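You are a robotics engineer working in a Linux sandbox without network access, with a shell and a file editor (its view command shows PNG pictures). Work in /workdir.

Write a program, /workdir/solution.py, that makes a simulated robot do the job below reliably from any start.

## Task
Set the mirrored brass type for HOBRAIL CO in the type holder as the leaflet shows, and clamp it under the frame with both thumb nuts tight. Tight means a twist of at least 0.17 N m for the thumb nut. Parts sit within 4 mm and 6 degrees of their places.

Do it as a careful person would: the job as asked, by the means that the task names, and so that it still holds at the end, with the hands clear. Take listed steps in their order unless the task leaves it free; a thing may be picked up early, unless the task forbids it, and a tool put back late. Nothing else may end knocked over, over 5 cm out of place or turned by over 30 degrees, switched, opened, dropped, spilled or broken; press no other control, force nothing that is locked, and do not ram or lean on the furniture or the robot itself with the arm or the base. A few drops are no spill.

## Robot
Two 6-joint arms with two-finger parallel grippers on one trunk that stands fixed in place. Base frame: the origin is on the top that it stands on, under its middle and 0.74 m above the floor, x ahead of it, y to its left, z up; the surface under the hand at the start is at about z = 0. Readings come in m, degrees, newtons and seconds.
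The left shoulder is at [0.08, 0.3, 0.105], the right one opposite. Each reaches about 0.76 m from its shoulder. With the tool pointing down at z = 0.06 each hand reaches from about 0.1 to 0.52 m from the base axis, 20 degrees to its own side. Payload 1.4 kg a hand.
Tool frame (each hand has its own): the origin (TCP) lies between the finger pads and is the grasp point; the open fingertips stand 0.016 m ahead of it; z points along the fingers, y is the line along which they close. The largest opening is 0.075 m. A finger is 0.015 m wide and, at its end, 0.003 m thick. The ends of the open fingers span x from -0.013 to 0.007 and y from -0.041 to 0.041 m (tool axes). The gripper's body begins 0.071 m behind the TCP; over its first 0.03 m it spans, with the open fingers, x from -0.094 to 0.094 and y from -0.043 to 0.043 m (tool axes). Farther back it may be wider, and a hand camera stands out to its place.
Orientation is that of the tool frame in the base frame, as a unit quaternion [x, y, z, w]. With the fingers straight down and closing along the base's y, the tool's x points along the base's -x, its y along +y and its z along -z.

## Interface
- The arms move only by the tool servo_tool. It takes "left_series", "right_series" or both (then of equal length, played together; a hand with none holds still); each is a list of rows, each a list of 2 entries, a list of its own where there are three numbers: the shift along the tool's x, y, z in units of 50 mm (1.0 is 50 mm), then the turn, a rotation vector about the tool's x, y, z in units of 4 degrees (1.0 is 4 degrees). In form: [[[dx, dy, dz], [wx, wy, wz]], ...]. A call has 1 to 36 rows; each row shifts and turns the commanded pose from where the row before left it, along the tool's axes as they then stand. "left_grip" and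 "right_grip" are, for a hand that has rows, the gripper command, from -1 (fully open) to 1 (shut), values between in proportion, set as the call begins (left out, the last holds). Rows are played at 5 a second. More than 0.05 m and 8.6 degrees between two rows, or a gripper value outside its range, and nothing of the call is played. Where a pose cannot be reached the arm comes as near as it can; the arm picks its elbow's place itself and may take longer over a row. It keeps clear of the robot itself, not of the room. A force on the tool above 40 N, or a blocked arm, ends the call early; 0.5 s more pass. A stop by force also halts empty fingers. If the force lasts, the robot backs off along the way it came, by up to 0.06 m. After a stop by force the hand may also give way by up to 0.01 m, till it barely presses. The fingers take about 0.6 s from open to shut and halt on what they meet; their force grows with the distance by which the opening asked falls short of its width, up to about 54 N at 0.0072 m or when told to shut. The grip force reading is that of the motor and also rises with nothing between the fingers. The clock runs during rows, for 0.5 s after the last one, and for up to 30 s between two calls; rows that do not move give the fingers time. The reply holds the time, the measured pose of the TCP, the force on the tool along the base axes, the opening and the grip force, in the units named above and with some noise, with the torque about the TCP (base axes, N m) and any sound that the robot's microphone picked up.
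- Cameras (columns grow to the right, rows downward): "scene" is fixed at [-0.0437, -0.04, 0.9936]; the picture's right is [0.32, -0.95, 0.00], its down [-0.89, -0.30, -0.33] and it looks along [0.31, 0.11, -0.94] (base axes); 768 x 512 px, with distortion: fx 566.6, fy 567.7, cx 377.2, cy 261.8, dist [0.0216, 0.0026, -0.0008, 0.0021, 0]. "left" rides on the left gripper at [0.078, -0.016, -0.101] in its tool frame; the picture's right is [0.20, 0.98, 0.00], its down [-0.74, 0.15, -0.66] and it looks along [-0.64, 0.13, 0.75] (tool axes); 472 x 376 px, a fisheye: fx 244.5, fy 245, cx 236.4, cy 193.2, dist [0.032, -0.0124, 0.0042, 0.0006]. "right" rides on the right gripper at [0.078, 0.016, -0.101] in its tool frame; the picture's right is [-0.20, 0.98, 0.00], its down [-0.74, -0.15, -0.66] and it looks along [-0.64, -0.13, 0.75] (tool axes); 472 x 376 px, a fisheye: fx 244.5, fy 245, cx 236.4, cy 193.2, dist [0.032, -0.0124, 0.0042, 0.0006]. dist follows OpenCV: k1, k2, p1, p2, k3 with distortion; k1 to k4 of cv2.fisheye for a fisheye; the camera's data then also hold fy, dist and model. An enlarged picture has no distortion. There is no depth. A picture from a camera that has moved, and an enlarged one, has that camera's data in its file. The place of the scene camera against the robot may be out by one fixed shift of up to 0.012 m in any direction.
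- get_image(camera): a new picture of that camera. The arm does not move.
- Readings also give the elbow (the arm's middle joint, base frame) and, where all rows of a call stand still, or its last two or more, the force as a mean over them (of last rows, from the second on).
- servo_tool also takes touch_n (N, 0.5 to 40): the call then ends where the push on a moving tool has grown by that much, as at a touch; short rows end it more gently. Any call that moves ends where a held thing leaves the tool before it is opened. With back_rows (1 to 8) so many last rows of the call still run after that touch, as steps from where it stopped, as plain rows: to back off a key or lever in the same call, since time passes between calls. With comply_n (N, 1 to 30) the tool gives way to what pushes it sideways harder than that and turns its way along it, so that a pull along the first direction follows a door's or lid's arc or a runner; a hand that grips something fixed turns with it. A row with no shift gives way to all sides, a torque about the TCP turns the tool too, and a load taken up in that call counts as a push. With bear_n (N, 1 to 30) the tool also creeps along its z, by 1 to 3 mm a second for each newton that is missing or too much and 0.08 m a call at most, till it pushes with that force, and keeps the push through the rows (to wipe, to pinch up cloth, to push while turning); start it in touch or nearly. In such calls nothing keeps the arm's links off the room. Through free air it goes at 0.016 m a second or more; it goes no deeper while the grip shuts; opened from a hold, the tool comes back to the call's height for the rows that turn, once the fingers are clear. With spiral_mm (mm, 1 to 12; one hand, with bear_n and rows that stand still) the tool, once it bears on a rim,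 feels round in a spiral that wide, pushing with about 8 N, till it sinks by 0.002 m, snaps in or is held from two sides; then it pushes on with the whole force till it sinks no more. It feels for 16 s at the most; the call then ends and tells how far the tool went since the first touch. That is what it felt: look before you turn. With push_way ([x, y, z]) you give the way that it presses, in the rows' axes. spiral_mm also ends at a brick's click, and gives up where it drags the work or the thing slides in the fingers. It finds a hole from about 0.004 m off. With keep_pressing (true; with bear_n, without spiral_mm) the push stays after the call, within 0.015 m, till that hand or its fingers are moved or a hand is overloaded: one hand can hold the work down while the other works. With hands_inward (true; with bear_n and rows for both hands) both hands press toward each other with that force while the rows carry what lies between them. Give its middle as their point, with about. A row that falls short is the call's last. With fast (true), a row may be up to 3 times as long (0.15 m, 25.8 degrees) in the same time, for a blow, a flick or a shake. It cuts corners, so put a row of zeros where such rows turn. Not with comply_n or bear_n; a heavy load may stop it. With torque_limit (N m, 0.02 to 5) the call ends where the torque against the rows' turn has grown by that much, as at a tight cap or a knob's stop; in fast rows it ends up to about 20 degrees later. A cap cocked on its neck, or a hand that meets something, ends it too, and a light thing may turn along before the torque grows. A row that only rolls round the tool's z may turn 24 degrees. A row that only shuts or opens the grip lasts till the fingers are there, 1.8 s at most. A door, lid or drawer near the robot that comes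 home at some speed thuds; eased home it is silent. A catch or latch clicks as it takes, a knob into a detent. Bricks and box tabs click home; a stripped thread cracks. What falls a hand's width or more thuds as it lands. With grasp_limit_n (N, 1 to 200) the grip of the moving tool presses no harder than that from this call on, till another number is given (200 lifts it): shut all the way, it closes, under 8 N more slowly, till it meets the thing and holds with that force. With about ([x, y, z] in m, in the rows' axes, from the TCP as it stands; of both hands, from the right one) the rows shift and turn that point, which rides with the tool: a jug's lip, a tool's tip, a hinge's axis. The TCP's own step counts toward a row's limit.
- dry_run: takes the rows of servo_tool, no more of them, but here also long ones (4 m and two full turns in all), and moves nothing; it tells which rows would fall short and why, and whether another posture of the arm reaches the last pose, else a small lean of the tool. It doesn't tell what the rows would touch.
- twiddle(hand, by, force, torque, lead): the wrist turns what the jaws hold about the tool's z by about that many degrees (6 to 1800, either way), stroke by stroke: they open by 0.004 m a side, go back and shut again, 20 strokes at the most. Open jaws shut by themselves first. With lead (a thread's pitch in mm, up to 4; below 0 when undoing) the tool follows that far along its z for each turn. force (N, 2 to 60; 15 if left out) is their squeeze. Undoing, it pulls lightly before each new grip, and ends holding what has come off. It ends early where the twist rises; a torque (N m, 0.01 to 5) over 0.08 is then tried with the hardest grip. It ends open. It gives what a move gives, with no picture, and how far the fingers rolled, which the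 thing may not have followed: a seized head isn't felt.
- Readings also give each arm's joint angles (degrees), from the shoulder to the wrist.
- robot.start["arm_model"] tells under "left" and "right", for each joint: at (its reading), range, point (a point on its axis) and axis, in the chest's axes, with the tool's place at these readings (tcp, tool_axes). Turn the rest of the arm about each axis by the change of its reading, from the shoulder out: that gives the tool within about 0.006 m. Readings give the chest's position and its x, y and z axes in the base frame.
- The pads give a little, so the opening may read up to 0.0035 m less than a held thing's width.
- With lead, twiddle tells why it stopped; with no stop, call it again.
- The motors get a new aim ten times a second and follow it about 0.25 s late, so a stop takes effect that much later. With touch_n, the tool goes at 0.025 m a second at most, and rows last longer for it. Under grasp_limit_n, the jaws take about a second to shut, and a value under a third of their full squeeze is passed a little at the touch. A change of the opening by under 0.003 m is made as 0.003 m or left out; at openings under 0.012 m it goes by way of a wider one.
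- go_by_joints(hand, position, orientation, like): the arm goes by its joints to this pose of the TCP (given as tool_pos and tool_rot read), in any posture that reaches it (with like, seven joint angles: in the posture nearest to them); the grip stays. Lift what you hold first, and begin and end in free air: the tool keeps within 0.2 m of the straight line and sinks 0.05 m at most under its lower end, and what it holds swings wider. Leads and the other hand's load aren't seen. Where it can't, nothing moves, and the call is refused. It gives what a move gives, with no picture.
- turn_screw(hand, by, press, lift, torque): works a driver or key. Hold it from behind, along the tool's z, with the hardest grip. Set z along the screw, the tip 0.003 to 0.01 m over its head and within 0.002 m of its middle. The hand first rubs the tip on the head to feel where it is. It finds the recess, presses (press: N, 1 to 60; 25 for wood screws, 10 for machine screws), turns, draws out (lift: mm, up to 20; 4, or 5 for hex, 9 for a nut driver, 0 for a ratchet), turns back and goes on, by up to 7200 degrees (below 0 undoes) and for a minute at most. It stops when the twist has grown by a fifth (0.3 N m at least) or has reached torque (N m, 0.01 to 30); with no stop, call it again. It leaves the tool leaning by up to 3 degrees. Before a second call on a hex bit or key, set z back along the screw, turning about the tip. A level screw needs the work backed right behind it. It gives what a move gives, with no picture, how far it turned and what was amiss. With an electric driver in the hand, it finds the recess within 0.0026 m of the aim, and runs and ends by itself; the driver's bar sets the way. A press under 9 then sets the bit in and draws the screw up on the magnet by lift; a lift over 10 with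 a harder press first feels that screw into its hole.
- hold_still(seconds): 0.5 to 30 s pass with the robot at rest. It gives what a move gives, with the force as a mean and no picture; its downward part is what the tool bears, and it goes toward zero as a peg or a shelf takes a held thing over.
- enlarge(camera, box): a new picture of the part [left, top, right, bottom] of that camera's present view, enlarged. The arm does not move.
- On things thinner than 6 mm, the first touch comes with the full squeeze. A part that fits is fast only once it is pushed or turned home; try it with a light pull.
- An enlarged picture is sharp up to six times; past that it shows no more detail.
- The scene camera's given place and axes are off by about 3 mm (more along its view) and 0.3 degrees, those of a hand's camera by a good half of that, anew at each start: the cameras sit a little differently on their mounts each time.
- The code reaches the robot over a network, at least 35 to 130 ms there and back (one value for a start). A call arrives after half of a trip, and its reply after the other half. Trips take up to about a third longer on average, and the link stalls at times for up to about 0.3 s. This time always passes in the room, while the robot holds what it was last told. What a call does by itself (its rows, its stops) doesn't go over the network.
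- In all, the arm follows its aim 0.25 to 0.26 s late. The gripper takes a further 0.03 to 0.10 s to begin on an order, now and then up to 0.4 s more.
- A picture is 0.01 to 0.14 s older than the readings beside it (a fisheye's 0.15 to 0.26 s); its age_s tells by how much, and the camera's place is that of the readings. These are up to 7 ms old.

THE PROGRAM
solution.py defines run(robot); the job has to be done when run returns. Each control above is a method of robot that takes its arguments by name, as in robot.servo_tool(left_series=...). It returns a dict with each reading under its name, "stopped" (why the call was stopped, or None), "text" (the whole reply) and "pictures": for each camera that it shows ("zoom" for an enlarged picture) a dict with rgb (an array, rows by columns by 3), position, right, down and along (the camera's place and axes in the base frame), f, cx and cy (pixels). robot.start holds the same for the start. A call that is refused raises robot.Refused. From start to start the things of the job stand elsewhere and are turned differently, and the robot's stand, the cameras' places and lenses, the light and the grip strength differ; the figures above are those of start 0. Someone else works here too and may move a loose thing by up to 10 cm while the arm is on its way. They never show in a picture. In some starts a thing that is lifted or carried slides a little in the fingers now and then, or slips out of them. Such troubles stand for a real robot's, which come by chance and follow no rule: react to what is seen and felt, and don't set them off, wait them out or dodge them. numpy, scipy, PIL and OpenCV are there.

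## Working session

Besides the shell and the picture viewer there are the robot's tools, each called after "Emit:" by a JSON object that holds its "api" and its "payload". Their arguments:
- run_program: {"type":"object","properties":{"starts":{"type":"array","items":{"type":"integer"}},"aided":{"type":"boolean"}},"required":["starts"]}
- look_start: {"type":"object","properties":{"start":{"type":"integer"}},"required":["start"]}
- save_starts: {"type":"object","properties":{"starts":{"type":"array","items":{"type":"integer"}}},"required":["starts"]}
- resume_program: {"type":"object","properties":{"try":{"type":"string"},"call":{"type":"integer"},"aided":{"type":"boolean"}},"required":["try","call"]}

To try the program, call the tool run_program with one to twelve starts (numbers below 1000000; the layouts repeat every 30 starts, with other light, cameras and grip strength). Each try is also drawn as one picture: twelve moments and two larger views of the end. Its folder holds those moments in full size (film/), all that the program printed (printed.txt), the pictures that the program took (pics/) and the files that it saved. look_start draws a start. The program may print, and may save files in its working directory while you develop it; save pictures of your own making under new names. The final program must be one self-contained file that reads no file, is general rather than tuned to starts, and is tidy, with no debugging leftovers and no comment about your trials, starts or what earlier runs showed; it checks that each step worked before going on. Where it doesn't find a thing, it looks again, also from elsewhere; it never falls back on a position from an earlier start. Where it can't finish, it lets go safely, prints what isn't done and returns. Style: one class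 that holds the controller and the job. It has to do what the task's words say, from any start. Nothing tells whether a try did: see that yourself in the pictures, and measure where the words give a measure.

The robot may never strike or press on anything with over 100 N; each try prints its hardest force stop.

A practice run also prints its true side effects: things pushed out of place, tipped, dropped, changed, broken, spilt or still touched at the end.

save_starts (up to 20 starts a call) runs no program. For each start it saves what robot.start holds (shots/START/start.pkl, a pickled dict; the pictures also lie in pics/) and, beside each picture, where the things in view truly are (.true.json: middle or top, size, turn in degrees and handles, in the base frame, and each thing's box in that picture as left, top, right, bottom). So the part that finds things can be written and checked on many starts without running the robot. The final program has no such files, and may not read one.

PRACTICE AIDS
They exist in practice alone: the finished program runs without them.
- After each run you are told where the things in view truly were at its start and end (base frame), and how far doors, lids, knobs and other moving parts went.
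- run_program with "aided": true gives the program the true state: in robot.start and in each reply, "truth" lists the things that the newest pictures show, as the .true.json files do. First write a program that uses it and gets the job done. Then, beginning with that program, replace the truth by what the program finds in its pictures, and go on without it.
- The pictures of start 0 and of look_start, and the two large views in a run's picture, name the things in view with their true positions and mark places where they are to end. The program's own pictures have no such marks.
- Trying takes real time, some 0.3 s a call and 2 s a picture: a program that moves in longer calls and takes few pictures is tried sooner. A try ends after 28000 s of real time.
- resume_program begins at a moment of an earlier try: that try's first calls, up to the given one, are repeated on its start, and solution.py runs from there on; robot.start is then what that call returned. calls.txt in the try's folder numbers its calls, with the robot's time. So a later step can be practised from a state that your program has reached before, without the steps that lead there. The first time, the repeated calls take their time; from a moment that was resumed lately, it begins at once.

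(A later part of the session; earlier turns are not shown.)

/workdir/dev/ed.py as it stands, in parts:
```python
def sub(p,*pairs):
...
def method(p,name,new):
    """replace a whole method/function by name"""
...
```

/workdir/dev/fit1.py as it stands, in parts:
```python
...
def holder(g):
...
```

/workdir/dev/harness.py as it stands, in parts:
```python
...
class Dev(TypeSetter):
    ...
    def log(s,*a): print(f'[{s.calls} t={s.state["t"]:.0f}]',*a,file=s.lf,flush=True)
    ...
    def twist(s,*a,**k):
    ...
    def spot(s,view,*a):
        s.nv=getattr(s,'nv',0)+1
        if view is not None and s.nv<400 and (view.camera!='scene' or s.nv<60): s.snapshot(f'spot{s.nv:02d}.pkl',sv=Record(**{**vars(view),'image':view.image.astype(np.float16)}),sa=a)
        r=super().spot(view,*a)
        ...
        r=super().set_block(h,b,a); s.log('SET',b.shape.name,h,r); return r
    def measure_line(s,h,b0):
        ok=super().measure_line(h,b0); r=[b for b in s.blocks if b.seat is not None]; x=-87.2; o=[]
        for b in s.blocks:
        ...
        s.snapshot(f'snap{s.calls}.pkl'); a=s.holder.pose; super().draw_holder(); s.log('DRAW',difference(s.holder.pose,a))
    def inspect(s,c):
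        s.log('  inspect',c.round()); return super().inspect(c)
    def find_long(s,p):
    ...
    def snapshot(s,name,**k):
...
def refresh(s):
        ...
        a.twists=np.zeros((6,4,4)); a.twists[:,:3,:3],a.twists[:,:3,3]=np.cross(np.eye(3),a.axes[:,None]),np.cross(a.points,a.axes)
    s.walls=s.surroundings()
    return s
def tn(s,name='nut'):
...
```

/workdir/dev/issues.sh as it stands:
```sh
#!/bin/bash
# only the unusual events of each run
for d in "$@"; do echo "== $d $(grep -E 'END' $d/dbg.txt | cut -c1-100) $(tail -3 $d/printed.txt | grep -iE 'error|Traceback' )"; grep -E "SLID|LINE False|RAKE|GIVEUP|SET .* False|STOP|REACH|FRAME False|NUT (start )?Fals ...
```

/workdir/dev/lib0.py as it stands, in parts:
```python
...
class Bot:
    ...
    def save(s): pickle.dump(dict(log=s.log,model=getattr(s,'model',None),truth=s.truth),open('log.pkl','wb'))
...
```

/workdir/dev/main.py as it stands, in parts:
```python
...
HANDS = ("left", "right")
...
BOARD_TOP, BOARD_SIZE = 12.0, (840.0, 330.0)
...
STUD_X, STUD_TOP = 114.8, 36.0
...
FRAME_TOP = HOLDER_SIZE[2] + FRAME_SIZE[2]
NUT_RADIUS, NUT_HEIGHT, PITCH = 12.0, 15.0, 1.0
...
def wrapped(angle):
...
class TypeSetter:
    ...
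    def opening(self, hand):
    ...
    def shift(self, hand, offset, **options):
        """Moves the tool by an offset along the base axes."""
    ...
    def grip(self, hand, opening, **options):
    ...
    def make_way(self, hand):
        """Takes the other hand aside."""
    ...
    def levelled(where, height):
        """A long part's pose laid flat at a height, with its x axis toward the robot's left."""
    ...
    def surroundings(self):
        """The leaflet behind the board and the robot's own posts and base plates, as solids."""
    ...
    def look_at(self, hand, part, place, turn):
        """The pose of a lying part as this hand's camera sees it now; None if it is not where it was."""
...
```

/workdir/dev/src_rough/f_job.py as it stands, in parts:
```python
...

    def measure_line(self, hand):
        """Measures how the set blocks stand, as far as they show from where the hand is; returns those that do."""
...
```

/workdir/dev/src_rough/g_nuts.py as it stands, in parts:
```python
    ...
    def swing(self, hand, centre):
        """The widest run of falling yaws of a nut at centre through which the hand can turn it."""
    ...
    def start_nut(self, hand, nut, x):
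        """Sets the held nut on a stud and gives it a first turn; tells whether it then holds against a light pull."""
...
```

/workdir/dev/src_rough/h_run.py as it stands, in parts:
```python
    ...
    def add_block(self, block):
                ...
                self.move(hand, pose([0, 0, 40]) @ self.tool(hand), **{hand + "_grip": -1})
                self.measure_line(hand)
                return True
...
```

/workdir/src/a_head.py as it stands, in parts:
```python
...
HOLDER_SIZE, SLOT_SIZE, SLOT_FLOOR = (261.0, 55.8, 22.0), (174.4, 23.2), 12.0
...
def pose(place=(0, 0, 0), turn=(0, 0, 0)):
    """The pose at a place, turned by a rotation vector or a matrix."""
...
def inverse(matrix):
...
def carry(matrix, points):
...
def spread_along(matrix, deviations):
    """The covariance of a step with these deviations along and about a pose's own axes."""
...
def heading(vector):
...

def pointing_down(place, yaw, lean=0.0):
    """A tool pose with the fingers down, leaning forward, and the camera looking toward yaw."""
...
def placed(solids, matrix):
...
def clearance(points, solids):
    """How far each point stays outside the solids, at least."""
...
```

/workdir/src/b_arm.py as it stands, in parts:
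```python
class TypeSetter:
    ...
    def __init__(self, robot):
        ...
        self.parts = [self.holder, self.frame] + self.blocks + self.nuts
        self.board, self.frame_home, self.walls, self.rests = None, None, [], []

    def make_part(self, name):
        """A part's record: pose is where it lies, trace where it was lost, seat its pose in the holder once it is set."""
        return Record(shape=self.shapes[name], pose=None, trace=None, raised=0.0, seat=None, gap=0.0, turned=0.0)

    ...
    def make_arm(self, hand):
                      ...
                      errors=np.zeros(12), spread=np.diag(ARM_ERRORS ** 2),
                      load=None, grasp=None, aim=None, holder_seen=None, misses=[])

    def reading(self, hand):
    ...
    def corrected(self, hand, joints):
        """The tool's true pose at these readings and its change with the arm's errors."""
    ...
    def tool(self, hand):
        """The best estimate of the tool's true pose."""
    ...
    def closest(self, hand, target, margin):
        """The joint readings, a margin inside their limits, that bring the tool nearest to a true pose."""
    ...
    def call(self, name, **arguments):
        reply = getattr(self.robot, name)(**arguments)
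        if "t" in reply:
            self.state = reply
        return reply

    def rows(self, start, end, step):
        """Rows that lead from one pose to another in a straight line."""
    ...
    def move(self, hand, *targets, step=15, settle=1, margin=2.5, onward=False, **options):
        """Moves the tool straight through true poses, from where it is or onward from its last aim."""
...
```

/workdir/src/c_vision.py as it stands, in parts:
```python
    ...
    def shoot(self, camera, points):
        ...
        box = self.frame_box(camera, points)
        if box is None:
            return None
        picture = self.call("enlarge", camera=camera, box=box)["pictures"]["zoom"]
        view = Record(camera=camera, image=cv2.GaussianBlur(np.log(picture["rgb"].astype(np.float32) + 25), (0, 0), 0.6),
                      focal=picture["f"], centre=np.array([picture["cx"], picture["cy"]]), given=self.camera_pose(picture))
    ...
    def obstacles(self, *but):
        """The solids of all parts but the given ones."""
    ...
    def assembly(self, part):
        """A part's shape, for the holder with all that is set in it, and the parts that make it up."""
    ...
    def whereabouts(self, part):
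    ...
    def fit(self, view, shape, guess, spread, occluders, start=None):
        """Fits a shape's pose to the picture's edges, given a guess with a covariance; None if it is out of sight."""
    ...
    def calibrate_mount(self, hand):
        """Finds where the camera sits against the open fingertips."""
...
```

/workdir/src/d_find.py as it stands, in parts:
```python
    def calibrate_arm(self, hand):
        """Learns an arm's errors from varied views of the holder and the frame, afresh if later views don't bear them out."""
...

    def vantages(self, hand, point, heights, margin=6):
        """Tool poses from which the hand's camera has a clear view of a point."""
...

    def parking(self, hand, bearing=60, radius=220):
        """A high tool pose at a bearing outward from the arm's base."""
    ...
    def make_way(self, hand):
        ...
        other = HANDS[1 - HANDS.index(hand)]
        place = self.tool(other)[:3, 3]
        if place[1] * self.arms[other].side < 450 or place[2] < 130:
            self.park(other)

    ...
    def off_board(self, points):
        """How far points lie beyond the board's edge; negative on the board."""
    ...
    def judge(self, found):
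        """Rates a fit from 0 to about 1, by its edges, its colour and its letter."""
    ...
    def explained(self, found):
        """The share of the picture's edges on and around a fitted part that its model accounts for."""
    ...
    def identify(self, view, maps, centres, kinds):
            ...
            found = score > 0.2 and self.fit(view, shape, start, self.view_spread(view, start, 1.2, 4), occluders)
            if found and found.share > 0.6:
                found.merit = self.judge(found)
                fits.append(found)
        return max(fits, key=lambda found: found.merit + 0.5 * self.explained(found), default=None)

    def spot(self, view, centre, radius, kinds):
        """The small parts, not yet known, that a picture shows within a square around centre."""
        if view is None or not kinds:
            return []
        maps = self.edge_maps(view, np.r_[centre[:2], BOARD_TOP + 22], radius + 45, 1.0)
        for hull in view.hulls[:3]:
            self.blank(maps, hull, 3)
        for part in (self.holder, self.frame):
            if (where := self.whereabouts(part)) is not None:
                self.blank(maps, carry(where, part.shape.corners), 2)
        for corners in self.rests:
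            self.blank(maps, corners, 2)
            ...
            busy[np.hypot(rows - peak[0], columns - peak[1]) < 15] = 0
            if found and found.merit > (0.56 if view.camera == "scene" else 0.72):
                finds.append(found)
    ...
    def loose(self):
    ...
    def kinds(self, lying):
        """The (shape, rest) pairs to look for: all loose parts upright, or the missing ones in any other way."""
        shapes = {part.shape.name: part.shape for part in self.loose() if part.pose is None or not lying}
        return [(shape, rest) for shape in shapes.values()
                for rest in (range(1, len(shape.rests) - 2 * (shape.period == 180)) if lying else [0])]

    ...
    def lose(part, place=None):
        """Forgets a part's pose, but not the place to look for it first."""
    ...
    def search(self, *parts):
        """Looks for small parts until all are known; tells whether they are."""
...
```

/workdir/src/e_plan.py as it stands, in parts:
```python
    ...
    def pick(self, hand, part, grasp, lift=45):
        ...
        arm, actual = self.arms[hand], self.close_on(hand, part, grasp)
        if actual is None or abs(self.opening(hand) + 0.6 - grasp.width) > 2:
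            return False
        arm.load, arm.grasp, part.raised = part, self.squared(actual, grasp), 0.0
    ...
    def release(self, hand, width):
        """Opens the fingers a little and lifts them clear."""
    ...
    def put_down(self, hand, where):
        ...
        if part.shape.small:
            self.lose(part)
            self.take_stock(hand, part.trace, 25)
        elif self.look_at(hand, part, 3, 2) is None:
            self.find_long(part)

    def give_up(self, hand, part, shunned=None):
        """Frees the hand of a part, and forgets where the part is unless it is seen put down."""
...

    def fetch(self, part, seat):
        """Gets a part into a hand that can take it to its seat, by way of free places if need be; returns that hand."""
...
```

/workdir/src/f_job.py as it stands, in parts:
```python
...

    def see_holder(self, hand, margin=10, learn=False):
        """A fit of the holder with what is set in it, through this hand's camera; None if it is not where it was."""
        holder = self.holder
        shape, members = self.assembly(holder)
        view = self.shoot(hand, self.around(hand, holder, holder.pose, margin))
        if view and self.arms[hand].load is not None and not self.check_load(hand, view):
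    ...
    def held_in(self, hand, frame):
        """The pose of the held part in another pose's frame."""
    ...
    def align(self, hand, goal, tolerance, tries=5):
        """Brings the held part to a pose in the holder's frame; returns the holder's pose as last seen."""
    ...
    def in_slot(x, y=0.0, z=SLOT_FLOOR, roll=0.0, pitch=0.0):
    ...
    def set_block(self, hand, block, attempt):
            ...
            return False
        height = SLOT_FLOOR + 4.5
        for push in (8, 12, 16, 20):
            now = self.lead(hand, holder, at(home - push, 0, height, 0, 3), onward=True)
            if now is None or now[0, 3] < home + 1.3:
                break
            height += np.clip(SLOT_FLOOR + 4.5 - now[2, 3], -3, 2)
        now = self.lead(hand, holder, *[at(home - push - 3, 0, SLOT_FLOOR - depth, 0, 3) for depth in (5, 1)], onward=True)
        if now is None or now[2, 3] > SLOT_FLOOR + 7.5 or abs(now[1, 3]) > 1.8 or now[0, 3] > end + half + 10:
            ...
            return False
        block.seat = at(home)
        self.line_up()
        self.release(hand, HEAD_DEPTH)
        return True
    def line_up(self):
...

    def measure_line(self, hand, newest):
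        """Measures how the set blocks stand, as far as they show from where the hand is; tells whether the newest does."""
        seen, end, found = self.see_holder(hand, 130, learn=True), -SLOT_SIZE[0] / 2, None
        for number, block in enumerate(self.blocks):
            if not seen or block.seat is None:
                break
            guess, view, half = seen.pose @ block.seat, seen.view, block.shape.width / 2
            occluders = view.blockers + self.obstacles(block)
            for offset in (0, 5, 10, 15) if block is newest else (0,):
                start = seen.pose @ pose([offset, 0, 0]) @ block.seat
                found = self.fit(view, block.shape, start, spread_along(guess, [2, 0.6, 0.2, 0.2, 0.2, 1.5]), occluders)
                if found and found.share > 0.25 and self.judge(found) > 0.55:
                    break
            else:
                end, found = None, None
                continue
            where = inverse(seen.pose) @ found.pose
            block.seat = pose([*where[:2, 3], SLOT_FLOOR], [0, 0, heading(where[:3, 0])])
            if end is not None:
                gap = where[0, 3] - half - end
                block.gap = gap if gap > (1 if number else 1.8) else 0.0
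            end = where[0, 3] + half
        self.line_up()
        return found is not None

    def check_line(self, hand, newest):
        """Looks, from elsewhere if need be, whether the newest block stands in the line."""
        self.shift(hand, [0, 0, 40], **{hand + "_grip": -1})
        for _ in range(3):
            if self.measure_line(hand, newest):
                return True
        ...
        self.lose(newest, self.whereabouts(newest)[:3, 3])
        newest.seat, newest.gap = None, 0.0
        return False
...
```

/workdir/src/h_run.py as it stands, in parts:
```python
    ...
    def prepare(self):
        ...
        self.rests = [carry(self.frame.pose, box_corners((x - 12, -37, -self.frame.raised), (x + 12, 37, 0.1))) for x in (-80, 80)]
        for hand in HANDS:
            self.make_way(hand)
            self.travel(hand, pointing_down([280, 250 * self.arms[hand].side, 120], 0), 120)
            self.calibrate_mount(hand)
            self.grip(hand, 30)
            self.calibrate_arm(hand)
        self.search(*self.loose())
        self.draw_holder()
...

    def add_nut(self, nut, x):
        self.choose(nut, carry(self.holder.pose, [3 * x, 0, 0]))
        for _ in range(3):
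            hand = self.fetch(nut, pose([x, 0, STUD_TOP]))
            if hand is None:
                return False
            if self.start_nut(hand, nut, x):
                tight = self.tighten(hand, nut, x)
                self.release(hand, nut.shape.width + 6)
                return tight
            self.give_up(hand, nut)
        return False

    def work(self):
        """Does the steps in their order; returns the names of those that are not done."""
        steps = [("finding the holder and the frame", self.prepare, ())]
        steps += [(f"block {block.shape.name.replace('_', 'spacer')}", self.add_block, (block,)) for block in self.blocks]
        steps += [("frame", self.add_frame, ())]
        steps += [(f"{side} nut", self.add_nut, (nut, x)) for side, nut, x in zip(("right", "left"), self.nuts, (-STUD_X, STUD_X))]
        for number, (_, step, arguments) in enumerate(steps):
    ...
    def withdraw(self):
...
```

```bash
cd /workdir && rm -rf runs/030_*/spot*.pkl runs/0[0-2]*/*.pkl runs/0[0-2]*/pics 2>/dev/null; cp -r src dev/src_bak3 && python3 - <<'E'
import sys; sys.path.insert(0,'dev')
from ed import *
# --- travel with a way back, parking, refusals
method('src/b_arm.py','travel','''
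    def swing_over(self, hand, target, height, margin):
        """Rises, swings over to a pose by the joints and comes down on it; tells whether it got there."""
        first, last = (self.closest(hand, at_least(height, matrix), margin) for matrix in (self.tool(hand), target))
        count = int(abs(last - first).max() / 6) + 1
        way = [at_least(height, self.corrected(hand, first + (last - first) * i / count)[0]) for i in range(count + 1)]
        return self.move(hand, *way, target, step=35, settle=2, margin=margin)

    def travel(self, hand, target, height=100):
        """Goes to a pose over the top, if it is barred then back and round by the front; tells whether it got there."""
        arm = self.arms[hand]
        for margin, stops in ((4, []), (8, []), (12, [arm.haven, self.parking(hand, 0)])):
            if all(self.swing_over(hand, stop, height, margin) for stop in stops + [target]):
                arm.haven = at_least(height, target)
                return True
            if self.state["stopped"]:
                break
        return False
''')
sub('src/b_arm.py',("aim=None, holder_seen=None","aim=None, haven=self.reading(hand), holder_seen=None"),
("""        reply = getattr(self.robot, name)(**arguments)
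        if "t" in reply:
""","""        try:
            reply = getattr(self.robot, name)(**arguments)
        except self.robot.Refused as refusal:
            return {"stopped": str(refusal), "pictures": {}}
        if "t" in reply:
"""),
("self.board, self.frame_home, self.walls, self.rests = None, None, [], []","self.board, self.frame_home, self.walls, self.rests, self.phantoms = None, None, [], [], []"),
("seat=None, gap=0.0, turned=0.0","seat=None, turned=0.0"))
sub('src/a_head.py',("def pointing_down(","""def at_least(height, matrix):
    \"\"\"The pose, raised to a height if it is lower.\"\"\"
    return pose([0, 0, max(0, height - matrix[2, 3])]) @ matrix


def pointing_down("""))
sub('src/c_vision.py',("""        if box is None:
            return None
        picture = self.call("enlarge", camera=camera, box=box)["pictures"]["zoom"]
""","""        picture = box and self.call("enlarge", camera=camera, box=box)["pictures"].get("zoom")
        if picture is None:
            return None
"""))
sub('src/d_find.py',("bearing=60, radius=220","bearing=60, radius=320"),
("""        place = self.tool(other)[:3, 3]
        if place[1] * self.arms[other].side < 450 or place[2] < 130:
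""","""        place, side = self.tool(other)[:3, 3], self.arms[other].side
        if place[1] * side < 450 or place[2] < 130 or self.state[other + "_elbow"][1] * side < 0.285:
"""),
("""            if found and found.share > 0.6:
                found.merit = self.judge(found)
                fits.append(found)
        return max(fits, key=lambda found: found.merit + 0.5 * self.explained(found), default=None)
""","""            if found and found.share > 0.6:
                found.merit = self.judge(found)
                found.rating = found.merit + 0.5 * self.explained(found)
                fits.append(found)
        return max(fits, key=lambda found: found.rating + 0.06 * (found.pose[2, 2] > 0.8), default=None)

    def convincing(self, found):
        \"\"\"Whether a fit shows a real part; off the board, and where a hand once met nothing, it takes more.\"\"\"
        middle = carry(found.pose, found.shape.corners).mean(0)
        if clearance(middle[None], self.walls)[0] < 6:
            return False
        doubt = 0.1 * sum(np.linalg.norm((middle - place)[:2]) < 15 for place in self.phantoms)
        if found.view.camera == "scene":
            return found.merit > 0.56 + doubt
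        return found.rating > 1.03 + 0.08 * (self.off_board(middle) > -5) + doubt
"""),
("""            if found and found.merit > (0.56 if view.camera == "scene" else 0.72):""","""            if found and self.convincing(found):"""),
("all loose parts upright, or the missing ones in any other way","all loose parts upright, or the missing ones in any way"),
("for rest in (range(1, len(shape.rests) - 2 * (shape.period == 180)) if lying else [0])]","for rest in range(len(shape.rests) - 2 * (shape.period == 180) if lying else 1)]"),
)
# --- the line
method('src/f_job.py','line_up','')
method('src/f_job.py','measure_line','''
    def measure_line(self, hand, newest):
        """Measures how the set blocks stand, as far as they show from where the hand is; tells whether the newest does."""
        seen = self.see_holder(hand, 130, learn=True, bare=True) or self.see_holder(hand, 130, learn=True)
        if not seen:
            return False
        line, view = [block for block in self.blocks if block.seat is not None], seen.view
        widths = np.array([block.shape.width + 0.04 for block in line])
        homes = np.cumsum(widths) - widths / 2 + 0.2 - SLOT_SIZE[0] / 2
        slacks, shows = [], False
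        for block, home in zip(line, homes):
            slack, occluders = block.seat[0, 3] - home, view.blockers + self.obstacles(*line)
            occluders += [planes for other in line if other is not block for planes in placed(other.shape.solids, seen.pose @ other.seat)]
            guesses = [seen.pose @ self.in_slot(home + offset) for offset in np.arange(0, slack + (14 if block is newest else 3), 3.5)]
            fits = [self.fit(view, block.shape, guess, spread_along(guess, [2, 0.6, 0.2, 0.2, 0.2, 1.5]), occluders) for guess in guesses]
            found = max((found for found in fits if found and found.share > 0.25), key=self.judge, default=None)
            shows = found is not None and self.judge(found) > 0.55
            if shows:
                where = inverse(seen.pose) @ found.pose
                slack, block.seat = where[0, 3] - home, pose([*where[:2, 3], SLOT_FLOOR], [0, 0, heading(where[:3, 0])])
            slacks.append(slack)
        # No block stands farther from its place than the one after it, and hairline gaps are none.
        gaps = np.diff(np.minimum.accumulate(slacks[::-1])[::-1].clip(0), prepend=0)
        for block, x in zip(line, homes + np.cumsum(gaps * (gaps > 1.3))):
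            block.seat[0, 3] = x
        return shows
''')
sub('src/f_job.py',("def see_holder(self, hand, margin=10, learn=False):","def see_holder(self, hand, margin=10, learn=False, bare=False):"),
("A fit of the holder with what is set in it, through","A fit of the holder, bare or with what is set in it, through"),
("shape, members = self.assembly(holder)\n","shape, members = (holder.shape, [holder]) if bare else self.assembly(holder)\n"),
("""        block.seat = at(home)
        self.line_up()
""","""        block.seat = at(end + half)
"""),
("newest.seat, newest.gap = None, 0.0","newest.seat = None"),
("""        height = SLOT_FLOOR + 4.5
        for push""","""        height, before = SLOT_FLOOR + 4.5, np.inf
        for push"""),
("""            if now is None or now[0, 3] < home + 1.3:
                break
            height += np.clip(SLOT_FLOOR + 4.5 - now[2, 3], -3, 2)
""","""            if now is None or now[0, 3] < home + 1.3 or now[0, 3] > before - 0.5:
                break
            height, before = height + np.clip(SLOT_FLOOR + 4.5 - now[2, 3], -3, 2), now[0, 3]
"""))
E
grep -n "gap" src/*.py | grep -v gap_ ; python3 - <<'E'
import re,glob
# how the pushes went in the logged runs: x of successive 'at' lines before each SET True
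for f in sorted(glob.glob('/workdir/runs/038*/dbg.txt'))[:3]:
    L=open(f).read().split('\n'); xs=[]
    for l in L:
        m=re.search(r' at \[\s*(\S+)\s+(\S+)\s+(\S+?)\s*\].*TRUE \[\s*(\S+)',l)
        if m and float(m[3])<20: xs.append(f'{m[1]}({float(m[4]):.0f})')
        if ' SET ' in l: print(f[18:26],l.split('SET')[1],' '.join(xs)); xs=[]
E
```

```text
src/f_job.py:55:        """Where the set line ends, and where it would end without gaps."""
src/f_job.py:142:        # No block stands farther from its place than the one after it, and hairline gaps are none.
src/f_job.py:143:        gaps = np.diff(np.minimum.accumulate(slacks[::-1])[::-1].clip(0), prepend=0)
src/f_job.py:144:        for block, x in zip(line, homes + np.cumsum(gaps * (gaps > 1.3))):
start1/d  H right True -69.8(-71) -77.7(-77) -76.7(-78)
start1/d  O left True -51.3(-51) -58.9(-59) -58.2(-59)
start1/d  B right True -31.9(-33) -32.8(-34) -39.8(-40) -39.8(-40)
start1/d  R left False -13.9(-15) -22.(-24) -22.3(-24) -22.4(-24) -22.3(-23) -22.4(-24)
start1/d  R left True -14.8(-16) -16.9(-19) -15.9(-19) -15.6(-19) -15.2(-20) -16.1(-20)
start1/d  A left True 13.1(12) -1.9(-1) -4.9(-4) -5.2(-3)
start1/d  I right True 24.6(22) 14.3(12) 13.8(12) 14.5(12) 13.9(12) 14.3(12)
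start1/d  L left False 
start1/d  L left True 34.7(35) 24.(25) 23.5(26)
start1/d  _ left True 45.3(45) 39.7(39) 39.5(39) 39.6(39)
start1/d  C right True 64.9(64) 56.8(56) 56.4(56) 56.5(55) 56.7(55) 57.(55)
start1/d  O left False 
start1/d  O left True 76.2(77) 74.8(75) 74.5(75)
start10/  H right True -71.6(-71) -77.9(-77) -77.1(-77)
start10/  O left True -51.7(-52) -56.4(-58) -56.2(-59) -56.(-59) -56.1(-58) -56.(-58)
start10/  B left True -31.8(-31) -35.1(-37) -32.7(-38) -32.6(-38) -32.5(-38) -31.9(-38)
start10/  R left True -3.4(-13) -8.1(-12) -21.3(-22) -22.8(-23) -20.5(-23) -21.1(-23)
start10/  A left True 6.5(0) 6.6(-5) 7.2(-5) 7.(-5) 0.8(-4) 0.7(-5)
start10/  I right True 30.3(18) 31.3(20) 23.6(12) 23.7(12) 23.8(12) 23.9(12) 24.4(13)
start10/  L left True 49.7(40) 53.(41) 34.5(29) 34.2(29) 43.4(28) 37.4(28) 34.5(28)
start10/  _ left True 59.(48) 52.(38) 51.8(38) 47.9(38) 40.1(38) 34.3(38)
start11/  H right True -69.2(-69) -77.(-77) -76.9(-77)
start11/  O left True -55.3(-54) -54.8(-54) -57.6(-57) -57.(-58) -59.6(-58) -59.6(-58)
start11/  B left True -34.1(-32) -41.9(-40) -41.9(-40)
start11/  R left True -15.6(-18) -18.(-17) -18.(-21) -21.5(-22) -21.3(-23) -19.9(-23) -20.8(-23)
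start11/  A left True 12.1(13) -1.3(-1) -3.9(-3) -4.3(-4) -7.3(-4)
start11/  I left True 32.4(26) 12.9(15) 21.5(15)
start11/  L left True 44.2(36) 30.6(32) 30.8(32) 31.(32) 31.3(31) 31.6(33)
start11/  _ left True 56.5(57) 40.1(43) 39.5(42) 40.1(42)
start11/  C right True 67.1(66) 57.1(56) 56.9(55) 56.7(55) 56.6(55) 57.(55)
start11/  O left False 76.4(76) 76.4(76)
start11/  O left True 76.4(77) 76.1(77) 76.5(77) 76.6(77) 76.5(77) 76.4(76) 77.1(76)
```

```bash
cd /workdir && python3 - <<'E'
import sys; sys.path.insert(0,'dev')
from ed import *
sub('src/f_job.py',("def measure_line(self, hand, newest):","def measure_line(self, hand):"),("block is newest else 3","block is line[-1] else 3"),
("self.measure_line(hand, newest)","self.measure_line(hand)"))
sub('dev/harness.py',("def measure_line(s,h,b0):","def measure_line(s,h):"),("super().measure_line(h,b0)","super().measure_line(h)"),
("    s.walls=s.surroundings()\n","    s.walls=s.surroundings(); s.phantoms=getattr(s,'phantoms',[])\n    for h,a in s.arms.items(): a.haven=getattr(a,'haven',s.parking(h,0))\n"),
("    def inspect(s,c):","    def recover(s):\n        s.log('RECOVER'); return super().recover()\n    def regain(s,h):\n        r=super().regain(h); s.log('REGAIN',bool(r)); return r\n    def inspect(s,c):"),
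("s.snapshot(f'spot{s.nv:02d}.pkl'","s.snapshot(f'spot{s.nv:03d}.pkl'"),("(view.camera!='scene' or s.nv<60)","view.camera!='scene'"))
sub('dev/issues.sh',('"SLID|','"RECOVER|REGAIN|SLID|'))
method('src/g_nuts.py','tighten','''
    def regain(self, hand):
        """Lifts the hand and finds the holder anew."""
        self.shift(hand, [0, 0, 50], step=10)
        if self.look_at(hand, self.holder, 5, 3) is not None:
            self.holder.pose = self.levelled(self.holder.pose, BOARD_TOP)
            return True
        found = self.find_long(self.holder)
        self.make_way(hand)
        return found

    def tighten(self, hand, nut, x):
        """Runs a started nut down stroke by stroke, then twists it until it has twice withstood the torque."""
        arm, snug, held, torque, losses, on_nut = self.arms[hand], False, 0, 0.28, 0, True
        arm.load, arm.grasp = None, nut.shape.grasps[0].pose
        for _ in range(50):
            nut.seat = pose([x, 0, max(FRAME_TOP, STUD_TOP - 0.5 - nut.turned / 360 * PITCH)])
            centre = nut.seat[:3, 3] + [0, 0, 1]
            self.grip(hand, nut.shape.width + 16)
            yaws = self.swing(hand, centre)
            if not yaws:
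                return False
            stroke = [self.holder.pose @ pose(centre, [0, 0, yaw]) @ arm.grasp for yaw in yaws]
            here = int(np.argmin(abs(wrapped(np.array(yaws) - heading(self.held_in(hand, self.holder.pose)[:3, 0])))))
            first = min(here, len(yaws) // 3) if snug else 0
            if on_nut:
                self.move(hand, *stroke[first:here + 1][::-1])
            else:
                first = self.random.integers(len(yaws) // 2 + 1)
                self.travel(hand, pose([0, 0, 25]) @ stroke[first])
                self.align(hand, pose(centre + [0, 0, 20], [0, 0, yaws[first]]), [2, 2, 3, 2, 2, 10])
            holder = self.align(hand, pose(centre, [0, 0, yaws[first]]), [2, 2, 1.6, 2, 2, 10])
            on_nut = holder is not None
            if not on_nut:
                losses += 1
                if losses > 8 or not self.regain(hand):
                    return False
            elif snug:
                reply = self.call("twiddle", hand=hand, by=60, force=60, torque=torque)
                held = held + 1 if "torque" in (reply["stopped"] or "") else 0
                if held == 2:
                    return True
                torque = max(0.21, torque - 0.02 * (held == 0))
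            else:
                self.grip(hand, 0, grasp_limit_n=40)
                if abs(self.opening(hand) + 1 - nut.shape.width) < 2.5:
                    nut.turned += self.twist(hand, holder, centre, yaws[first:], torque_limit=0.12)
                    snug = nut.turned > (1700 if self.state["stopped"] else 2600)
        return False
''')
E
grep -h -E "twist [0-9]|NUT twiddle" runs/038_start1/dbg.txt | sed -E 's/ +/ /g' | cut -c1-210 | tail -12; grep -h "STOP twiddle" runs/038_start1/dbg.txt | tail -1
```

```text
[889 t=1456] NUT twiddle 0.28 ['fingers rolled: 0.0', 'strokes: 2'] [([-114.8, 0.6, 29.5], -139.0, 0)]
[922 t=1510] twist 232 {'bear_n': 3} [([114.8, -0.6, 35.5], 72.0, 0), ([-114.8, 0.6, 29.5], -139.0, 0)]
[933 t=1533] twist 232 {'torque_limit': 0.12} [([114.8, -0.6, 34.5], -163.0, 0), ([-114.8, 0.6, 29.5], -139.0, 0)]
[938 t=1551] twist 232 {'torque_limit': 0.12} [([114.8, -0.6, 33.5], -35.0, 0), ([-114.8, 0.6, 29.5], -139.0, 0)]
[945 t=1570] twist 232 {'torque_limit': 0.12} [([114.8, -0.6, 33.5], 96.0, 0), ([-115.7, 0.2, 29.5], -139.0, 0)]
[950 t=1588] twist 232 {'torque_limit': 0.12} [([114.5, 0.4, 32.5], -136.0, 0), ([-115.7, 0.2, 29.5], -139.0, 0)]
[957 t=1608] twist 231 {'torque_limit': 0.12} [([114.5, 0.4, 31.5], -10.0, 0), ([-115.7, 0.2, 29.5], -139.0, 0)]
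[964 t=1627] twist 231 {'torque_limit': 0.12} [([114.5, 0.4, 31.5], 118.0, 0), ([-115.7, 0.2, 29.5], -139.0, 0)]
[969 t=1644] twist 231 {'torque_limit': 0.12} [([114.5, 0.4, 30.5], -109.0, 0), ([-115.7, 0.2, 29.5], -139.0, 0)]
[976 t=1663] twist 214 {'torque_limit': 0.12} [([114.8, -0.6, 29.5], 34.0, 0), ([-115.4, -0.7, 29.5], -139.0, 0)]
[982 t=1685] NUT twiddle 0.28 ['fingers rolled: 24.0', 'strokes: 2'] [([114.8, -0.6, 29.5], 21.0, 0), ([-115.4, -0.7, 29.5], -139.0, 0)]
[988 t=1702] NUT twiddle 0.28 ['fingers rolled: 0.0', 'strokes: 2'] [([114.8, -0.6, 29.5], 18.0, 0), ([-115.4, -0.7, 29.5], -139.0, 0)]
[988 t=1702] STOP twiddle the twist at the wrist rose to the torque asked for
```

```bash
cd /workdir && python3 - <<'E'
import sys; sys.path.insert(0,'dev')
from ed import *
sub('src/b_arm.py',("seat=None, turned=0.0","seat=None, hand=None, turned=0.0"))
sub('src/g_nuts.py',("""    def tighten(self, hand, nut, x):""","    def tighten(self, hand, nut, x):"),
("""        arm, snug, held, torque, losses, on_nut = self.arms[hand], False, 0, 0.28, 0, True
        arm.load, arm.grasp = None, nut.shape.grasps[0].pose
""","""        arm, snug, held, torque, faults = self.arms[hand], False, 0, 0.28, 0
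        on_nut, arm.load, arm.grasp = arm.load is nut, None, nut.shape.grasps[0].pose
"""),
("""            if not yaws:
                return False
            stroke""","""            if not yaws or faults > 6:
                return False
            stroke"""),
("""                losses += 1
                if losses > 8 or not self.regain(hand):
                    return False
""","""                faults += 1 if self.regain(hand) else 4
"""),
("""                if abs(self.opening(hand) + 1 - nut.shape.width) < 2.5:
""","""                if self.opening(hand) < 9:
                    self.lose(nut, self.whereabouts(nut)[:3, 3])
                    nut.seat, nut.hand = None, None
                    return False
                if abs(self.opening(hand) + 1 - nut.shape.width) < 2.5:
"""))
sub('src/e_plan.py',("""        if actual is None or abs(self.opening(hand) + 0.6 - grasp.width) > 2:
""","""        if actual is not None and self.opening(hand) < 6:
            self.phantoms.append(carry(part.pose, part.shape.corners).mean(0))
        if actual is None or abs(self.opening(hand) + 0.6 - grasp.width) > 2:
"""),
("""                    self.lose(part)
                continue
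""","""                    self.lose(part)
                    self.phantoms.append(part.trace)
                continue
"""),
("    def fetch(self, part, seat):","    # ---- Fetching ----\n\n    def fetch(self, part, seat):"))
sub('src/h_run.py',("""        for hand in HANDS:
            self.make_way(hand)
            self.travel(hand, pointing_down([280, 250 * self.arms[hand].side, 120], 0), 120)
            self.calibrate_mount(hand)
            self.grip(hand, 30)
            self.calibrate_arm(hand)
        self.search""","""        self.calibrate()
        self.search"""))
method('src/h_run.py','add_nut','''
    def add_nut(self, nut, x):
        for _ in range(3):
            if nut.hand is None:
                self.choose(nut, carry(self.holder.pose, [3 * x, 0, 0]))
                hand = self.fetch(nut, pose([x, 0, STUD_TOP]))
                if hand is None:
                    return False
                if not self.start_nut(hand, nut, x):
                    self.give_up(hand, nut)
                    continue
                nut.hand = hand
            hand = nut.hand
            self.make_way(hand)
            tight = self.tighten(hand, nut, x)
            self.release(hand, nut.shape.width + 6)
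            return tight
        return False
''')
method('src/h_run.py','work','''
    def recover(self):
        """Frees the hands, and looks afresh at all that is not yet set."""
        self.withdraw()
        if self.frame_home is not None:
            for part in (self.holder, self.frame):
                if part.seat is None:
                    self.find_long(part)
            self.calibrate()
            for part in self.loose():
                if part.pose is not None:
                    self.lose(part)

    def persist(self, name, step, *arguments):
        """Does a step, up to three times; tells whether it worked."""
        for again in range(3):
            try:
                if again:
                    self.recover()
                if step(*arguments):
                    return True
            except Exception as error:
                print(f"Trouble with the {name}: {error!r}")
        return False

    def work(self):
        """Does the steps in their order; returns the names of those that are not done."""
        steps = [("search for the parts", self.prepare)]
        steps += [("spacer" if block.shape.name == "_" else "letter " + block.shape.name, self.add_block, block) for block in self.blocks]
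        steps += [("frame", self.add_frame)]
        nuts = [(side + " nut", self.add_nut, nut, x) for side, nut, x in zip(("right", "left"), self.nuts, (-STUD_X, STUD_X))]
        for number, step in enumerate(steps):
            if not self.persist(*step):
                return [name for name, *_ in steps[number:] + nuts]
        return [step[0] for step in nuts if not self.persist(*step)]
''')
sub('src/d_find.py',("    def vantages(","""    def calibrate(self):
        for hand, arm in self.arms.items():
            self.make_way(hand)
            self.grip(hand, 75)
            self.travel(hand, pointing_down([280, 250 * arm.side, 120], 0), 120)
            self.calibrate_mount(hand)
            self.grip(hand, 30)
            self.calibrate_arm(hand)

    def vantages("""))
E
dev/build.sh; python3 -c "
import sys; sys.path.insert(0,'dev'); import harness"; cp dev/full.py solution.py
```

```text
(no output)
```

Emit:
{"api": "run_program", "payload": {"starts": [8,10,12,13], "aided": true}}

```text
start 8: the program ran to its end; ended at 1634 s after 951 calls; force stops 0; side effects: none; picture: runs/039_start8/film.png
truly, at the start (base frame, m): type holder middle [0.167, 0.024, 0.03], turned 116.0 degrees; letter h block middle [0.19, -0.232, 0.024], turned -32.0 degrees; letter o block middle [0.261, 0.39, 0.024], turned -75.0 degrees; letter b block middle [0.358, -0.306, 0.024], turned 48.0 degrees; letter r block middle [0.308, 0.384, 0.024], turned 88.0 degrees; letter a block middle [0.142, 0.263, 0.024], turned 177.0 degrees; letter i block middle [0.421, -0.035, 0.024], turned 177.0 degrees; letter l block middle [0.432, -0.102, 0.024], turned -110.0 degrees; spacer block middle [0.205, 0.244, 0.024], turned 2.0 degrees; letter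 c block middle [0.22, -0.306, 0.024], turned 168.0 degrees; letter o block middle [0.36, 0.232, 0.024], turned -135.0 degrees; clamp frame middle [0.33, 0.04, 0.024], turned -90.0 degrees; thumb nut middle [0.399, 0.163, 0.02], turned 4.0 degrees; thumb nut middle [0.418, 0.042, 0.02], turned -137.0 degrees; type board middle [0.295, 0.04, 0.01], turned -90.0 degrees; type leaflet middle [0.565, 0.04, 0.133], turned -90.0 degrees
truly, at the end (base frame, m): type holder middle [0.166, 0.023, 0.03], turned 116.0 degrees; letter h block middle [0.2, -0.047, 0.036], turned 116.0 degrees; letter o block middle [0.133, 0.091, 0.036], turned 116.0 degrees; letter b block middle [0.184, -0.013, 0.036], turned -64.0 degrees; letter r block middle [0.177, 0.001, 0.036], turned -64.0 degrees; letter a block middle [0.168, 0.018, 0.036], turned -64.0 degrees; letter i block middle [0.161, 0.034, 0.036], turned -64.0 degrees; letter l block middle [0.155, 0.045, 0.036], turned -64.0 degrees; spacer block middle [0.149, 0.058, 0.036], turned 116.0 degrees; letter c block middle [0.142, 0.072, 0.036], turned -64.0 degrees; letter o block middle [0.192, -0.03, 0.036], turned 116.0 degrees; clamp frame middle [0.166, 0.024, 0.038], turned -64.0 degrees; thumb nut middle [0.216, -0.08, 0.049], turned 96.0 degrees; thumb nut middle [0.116, 0.126, 0.049], turned 59.0 degrees; blue t-shirt middle [0.232, -0.569, 0.032], its own corners (two of the hem, then the upper outer ends) [[0.311, -0.565, 0.001], [0.239, -0.573, 0.001], [0.183, -0.471, 0.001], [0.287, -0.646, 0.001]], the middle of its top edge [0.148, -0.547, 0.005], 20% lying open
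[]

start 10: the program ran to its end; ended at 1356 s after 817 calls; force stops 0; side effects: none; picture: runs/039_start10/film.png
truly, at the start (base frame, m): type holder middle [0.239, 0.081, 0.03], turned -110.0 degrees; letter h block middle [0.319, -0.278, 0.024], turned 91.0 degrees; letter o block middle [0.267, 0.438, 0.024], turned -85.0 degrees; letter b block middle [0.413, -0.238, 0.024], turned 0.0 degrees; letter r block middle [0.345, 0.475, 0.024], turned 29.0 degrees; letter a block middle [0.219, 0.312, 0.024], turned -144.0 degrees; letter i block middle [0.466, -0.113, 0.024], turned 12.0 degrees; letter l block middle [0.352, -0.062, 0.024], turned -167.0 degrees; spacer block middle [0.172, 0.339, 0.024], turned -35.0 degrees; letter c block middle [0.181, -0.183, 0.024], turned 113.0 degrees; letter o block middle [0.331, 0.277, 0.024], turned -113.0 degrees; clamp frame middle [0.365, 0.1, 0.024], turned -90.0 degrees; thumb nut middle [0.45, 0.147, 0.02], turned -71.0 degrees; thumb nut middle [0.446, 0.215, 0.02], turned -72.0 degrees; type board middle [0.33, 0.1, 0.01], turned -90.0 degrees; blue t-shirt middle [0.282, -0.519, 0.032], its own corners (two of the hem, then the upper outer ends) [[0.361, -0.515, 0.001], [0.289, -0.523, 0.001], [0.233, -0.421, 0.001], [0.337, -0.596, 0.001]], the middle of its top edge [0.198, -0.497, 0.005], 20% lying open
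truly, at the end (base frame, m): type holder middle [0.238, 0.08, 0.03], turned -110.0 degrees; letter h block middle [0.213, 0.007, 0.036], turned 70.0 degrees; letter o block middle [0.264, 0.151, 0.036], turned 71.0 degrees; letter b block middle [0.225, 0.042, 0.036], turned -110.0 degrees; letter r block middle [0.23, 0.057, 0.036], turned -110.0 degrees; letter a block middle [0.237, 0.076, 0.036], turned -110.0 degrees; letter i block middle [0.242, 0.092, 0.036], turned 70.0 degrees; letter l block middle [0.247, 0.104, 0.036], turned -110.0 degrees; spacer block middle [0.252, 0.117, 0.036], turned 70.0 degrees; letter c block middle [0.257, 0.132, 0.036], turned -110.0 degrees; letter o block middle [0.219, 0.025, 0.036], turned 70.0 degrees; clamp frame middle [0.239, 0.08, 0.038], turned -109.0 degrees; thumb nut middle [0.2, -0.028, 0.049], turned 140.0 degrees; thumb nut middle [0.277, 0.188, 0.049], turned -163.0 degrees; blue t-shirt middle [0.282, -0.519, 0.032], its own corners (two of the hem, then the upper outer ends) [[0.361, -0.515, 0.001], [0.289, -0.523, 0.001], [0.233, -0.421, 0.001], [0.337, -0.596, 0.001]], the middle of its top edge [0.198, -0.497, 0.005], 20% lying open
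[]

start 12: the program ran to its end; ended at 1567 s after 909 calls; force stops 0; side effects: none; picture: runs/039_start12/film.png
truly, at the start (base frame, m): type holder middle [0.275, 0.09, 0.03], turned -90.0 degrees; letter h block middle [0.194, -0.162, 0.024], turned -19.0 degrees; letter o block middle [0.273, 0.469, 0.024], turned 47.0 degrees; letter b block middle [0.477, -0.189, 0.024], turned -15.0 degrees; letter r block middle [0.431, 0.335, 0.024], turned 157.0 degrees; letter a block middle [0.255, 0.328, 0.024], turned -170.0 degrees; letter i block middle [0.492, 0.068, 0.024], turned 92.0 degrees; letter l block middle [0.438, -0.022, 0.024], turned 166.0 degrees; spacer block middle [0.182, 0.337, 0.024], turned -57.0 degrees; letter c block middle [0.196, -0.217, 0.024], turned -101.0 degrees; letter o block middle [0.477, 0.124, 0.024], turned 23.0 degrees; clamp frame middle [0.38, 0.09, 0.024], turned -90.0 degrees; thumb nut middle [0.464, 0.294, 0.02], turned -176.0 degrees; thumb nut middle [0.423, -0.071, 0.02], turned 84.0 degrees; type board middle [0.345, 0.09, 0.01], turned -90.0 degrees; blue t-shirt middle [0.282, -0.519, 0.032], its own corners (two of the hem, then the upper outer ends) [[0.361, -0.515, 0.001], [0.289, -0.523, 0.001], [0.233, -0.421, 0.001], [0.337, -0.596, 0.001]], the middle of its top edge [0.198, -0.497, 0.005], 20% lying open
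truly, at the end (base frame, m): type holder middle [0.275, 0.09, 0.03], turned -90.0 degrees; letter h block middle [0.275, 0.012, 0.036], turned 90.0 degrees; letter o block middle [0.275, 0.165, 0.036], turned -90.0 degrees; letter b block middle [0.275, 0.049, 0.036], turned -90.0 degrees; letter r block middle [0.275, 0.065, 0.036], turned -90.0 degrees; letter a block middle [0.275, 0.085, 0.036], turned -90.0 degrees; letter i block middle [0.275, 0.102, 0.036], turned 90.0 degrees; letter l block middle [0.275, 0.115, 0.036], turned -90.0 degrees; spacer block middle [0.275, 0.128, 0.036], turned 90.0 degrees; letter c block middle [0.275, 0.145, 0.036], turned -90.0 degrees; letter o block middle [0.275, 0.031, 0.036], turned -90.0 degrees; clamp frame middle [0.275, 0.089, 0.038], turned -90.0 degrees; thumb nut middle [0.274, 0.204, 0.049], turned 88.0 degrees; thumb nut middle [0.275, -0.025, 0.049], turned 20.0 degrees; blue t-shirt middle [0.282, -0.519, 0.032], its own corners (two of the hem, then the upper outer ends) [[0.361, -0.515, 0.001], [0.289, -0.523, 0.001], [0.233, -0.421, 0.001], [0.337, -0.596, 0.001]], the middle of its top edge [0.198, -0.497, 0.005], 20% lying open
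[]

start 13: the program ran to its end; ended at 1410 s after 846 calls; force stops 0; side effects: none; picture: runs/039_start13/film.png
truly, at the start (base frame, m): type holder middle [0.211, 0.075, 0.03], turned 87.0 degrees; letter h block middle [0.225, -0.282, 0.024], turned 112.0 degrees; letter o block middle [0.306, 0.472, 0.024], turned 30.0 degrees; letter b block middle [0.44, -0.177, 0.024], turned 109.0 degrees; letter r block middle [0.371, 0.394, 0.024], turned -117.0 degrees; letter a block middle [0.29, 0.28, 0.024], turned -90.0 degrees; letter i block middle [0.473, -0.039, 0.024], turned -118.0 degrees; letter l block middle [0.472, 0.024, 0.024], turned 160.0 degrees; spacer block middle [0.288, 0.314, 0.024], turned 98.0 degrees; letter c block middle [0.243, -0.218, 0.024], turned -50.0 degrees; letter o block middle [0.468, 0.278, 0.024], turned 12.0 degrees; clamp frame middle [0.38, 0.09, 0.024], turned -90.0 degrees; thumb nut middle [0.434, 0.227, 0.02], turned 14.0 degrees; thumb nut middle [0.464, 0.073, 0.02], turned -83.0 degrees; type board middle [0.345, 0.09, 0.01], turned -90.0 degrees; blue t-shirt middle [0.282, -0.519, 0.032], its own corners (two of the hem, then the upper outer ends) [[0.361, -0.515, 0.001], [0.289, -0.523, 0.001], [0.233, -0.421, 0.001], [0.337, -0.596, 0.001]], the middle of its top edge [0.198, -0.497, 0.005], 20% lying open
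truly, at the end (base frame, m): type holder middle [0.211, 0.074, 0.03], turned 87.0 degrees; letter h block middle [0.207, -0.003, 0.036], turned -93.0 degrees; letter o block middle [0.214, 0.15, 0.036], turned -93.0 degrees; letter b block middle [0.209, 0.034, 0.036], turned -93.0 degrees; letter r block middle [0.21, 0.05, 0.036], turned -93.0 degrees; letter a block middle [0.21, 0.069, 0.036], turned -93.0 degrees; letter i block middle [0.211, 0.086, 0.036], turned -93.0 degrees; letter l block middle [0.212, 0.099, 0.036], turned -93.0 degrees; spacer block middle [0.212, 0.113, 0.036], turned 87.0 degrees; letter c block middle [0.213, 0.13, 0.036], turned -93.0 degrees; letter o block middle [0.208, 0.016, 0.036], turned -93.0 degrees; clamp frame middle [0.21, 0.074, 0.038], turned -93.0 degrees; thumb nut middle [0.216, 0.189, 0.049], turned 91.0 degrees; thumb nut middle [0.205, -0.04, 0.049], turned 168.0 degrees; blue t-shirt middle [0.282, -0.519, 0.032], its own corners (two of the hem, then the upper outer ends) [[0.361, -0.515, 0.001], [0.289, -0.523, 0.001], [0.233, -0.421, 0.001], [0.337, -0.596, 0.001]], the middle of its top edge [0.198, -0.497, 0.005], 20% lying open
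[]
```

```bash
cd /workdir && N=10 dev/issues.sh runs/039_*; ls runs/039_start8/film | tail -4; python3 -c "
from PIL import Image
i=Image.open('/workdir/runs/039_start8/film.png'); print(i.size); w,h=i.size
i.crop((0,int(h*0.55),w,h)).save('/workdir/dev/t.png')"
```

```text
== runs/039_start10 [817 t=1356] END [] 1174s 
[708 t=1066] STOP servo_tool stopped in row 29 (left hand): the torque grew by the amount asked; the commanded pose is now the mea
[802 t=1312] STOP servo_tool stopped in row 20 (left hand): the torque grew by the amount asked; the commanded pose is now the mea
== runs/039_start12 [909 t=1567] END [] 1303s 
[457 t=738] SLID [-2.4 0.4 3 -0.3 -3.1 0.3]
[793 t=1269] STOP servo_tool stopped in row 30 (right hand): the torque grew by the amount asked; the commanded pose is now the me
[894 t=1524] STOP servo_tool stopped in row 22 (left hand): the torque grew by the amount asked; the commanded pose is now the mea
== runs/039_start13 [846 t=1410] END [] 1196s 
[417 t=631] SLID [ 6.5 0.1 8.9 0.2 13.4 0.1]
[749 t=1134] STOP servo_tool stopped in row 30 (left hand): the torque grew by the amount asked; the commanded pose is now the mea
[835 t=1371] STOP servo_tool stopped in row 15 (left hand): the torque grew by the amount asked; the commanded pose is now the mea
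== runs/039_start8 [951 t=1634] END [] 1338s 
[207 t=344] STOP servo_tool stopped in row 5 (right hand): the held thing left the tool; the commanded pose is now the measured on
[207 t=344] load False w 0.2 F 0.0 in tool [-3.12 1.28 31.95] [ 0.14 -15.33 0.07]
[207 t=344] SET B right False
[207 t=344] GIVEUP right B w 0.2
[259 t=423] STOP servo_tool stopped in row 5 (left hand): the held thing left the tool; the commanded pose is now the measured one
[259 t=423] load False w 0.0 F 5.4 in tool [-3.52 0.15 30.79] [ 0.33 -0.89 -0.05]
[259 t=423] SET R left False
[259 t=423] GIVEUP left R w 0.0
[605 t=904] SLID [ 2.6 0.5 1.2 -0.6 6.2 0.2]
[606 t=907] SET O left False
08_964s.png
09_1188s.png
10_1399s.png
11_1634s.png
(1280, 1000)
```

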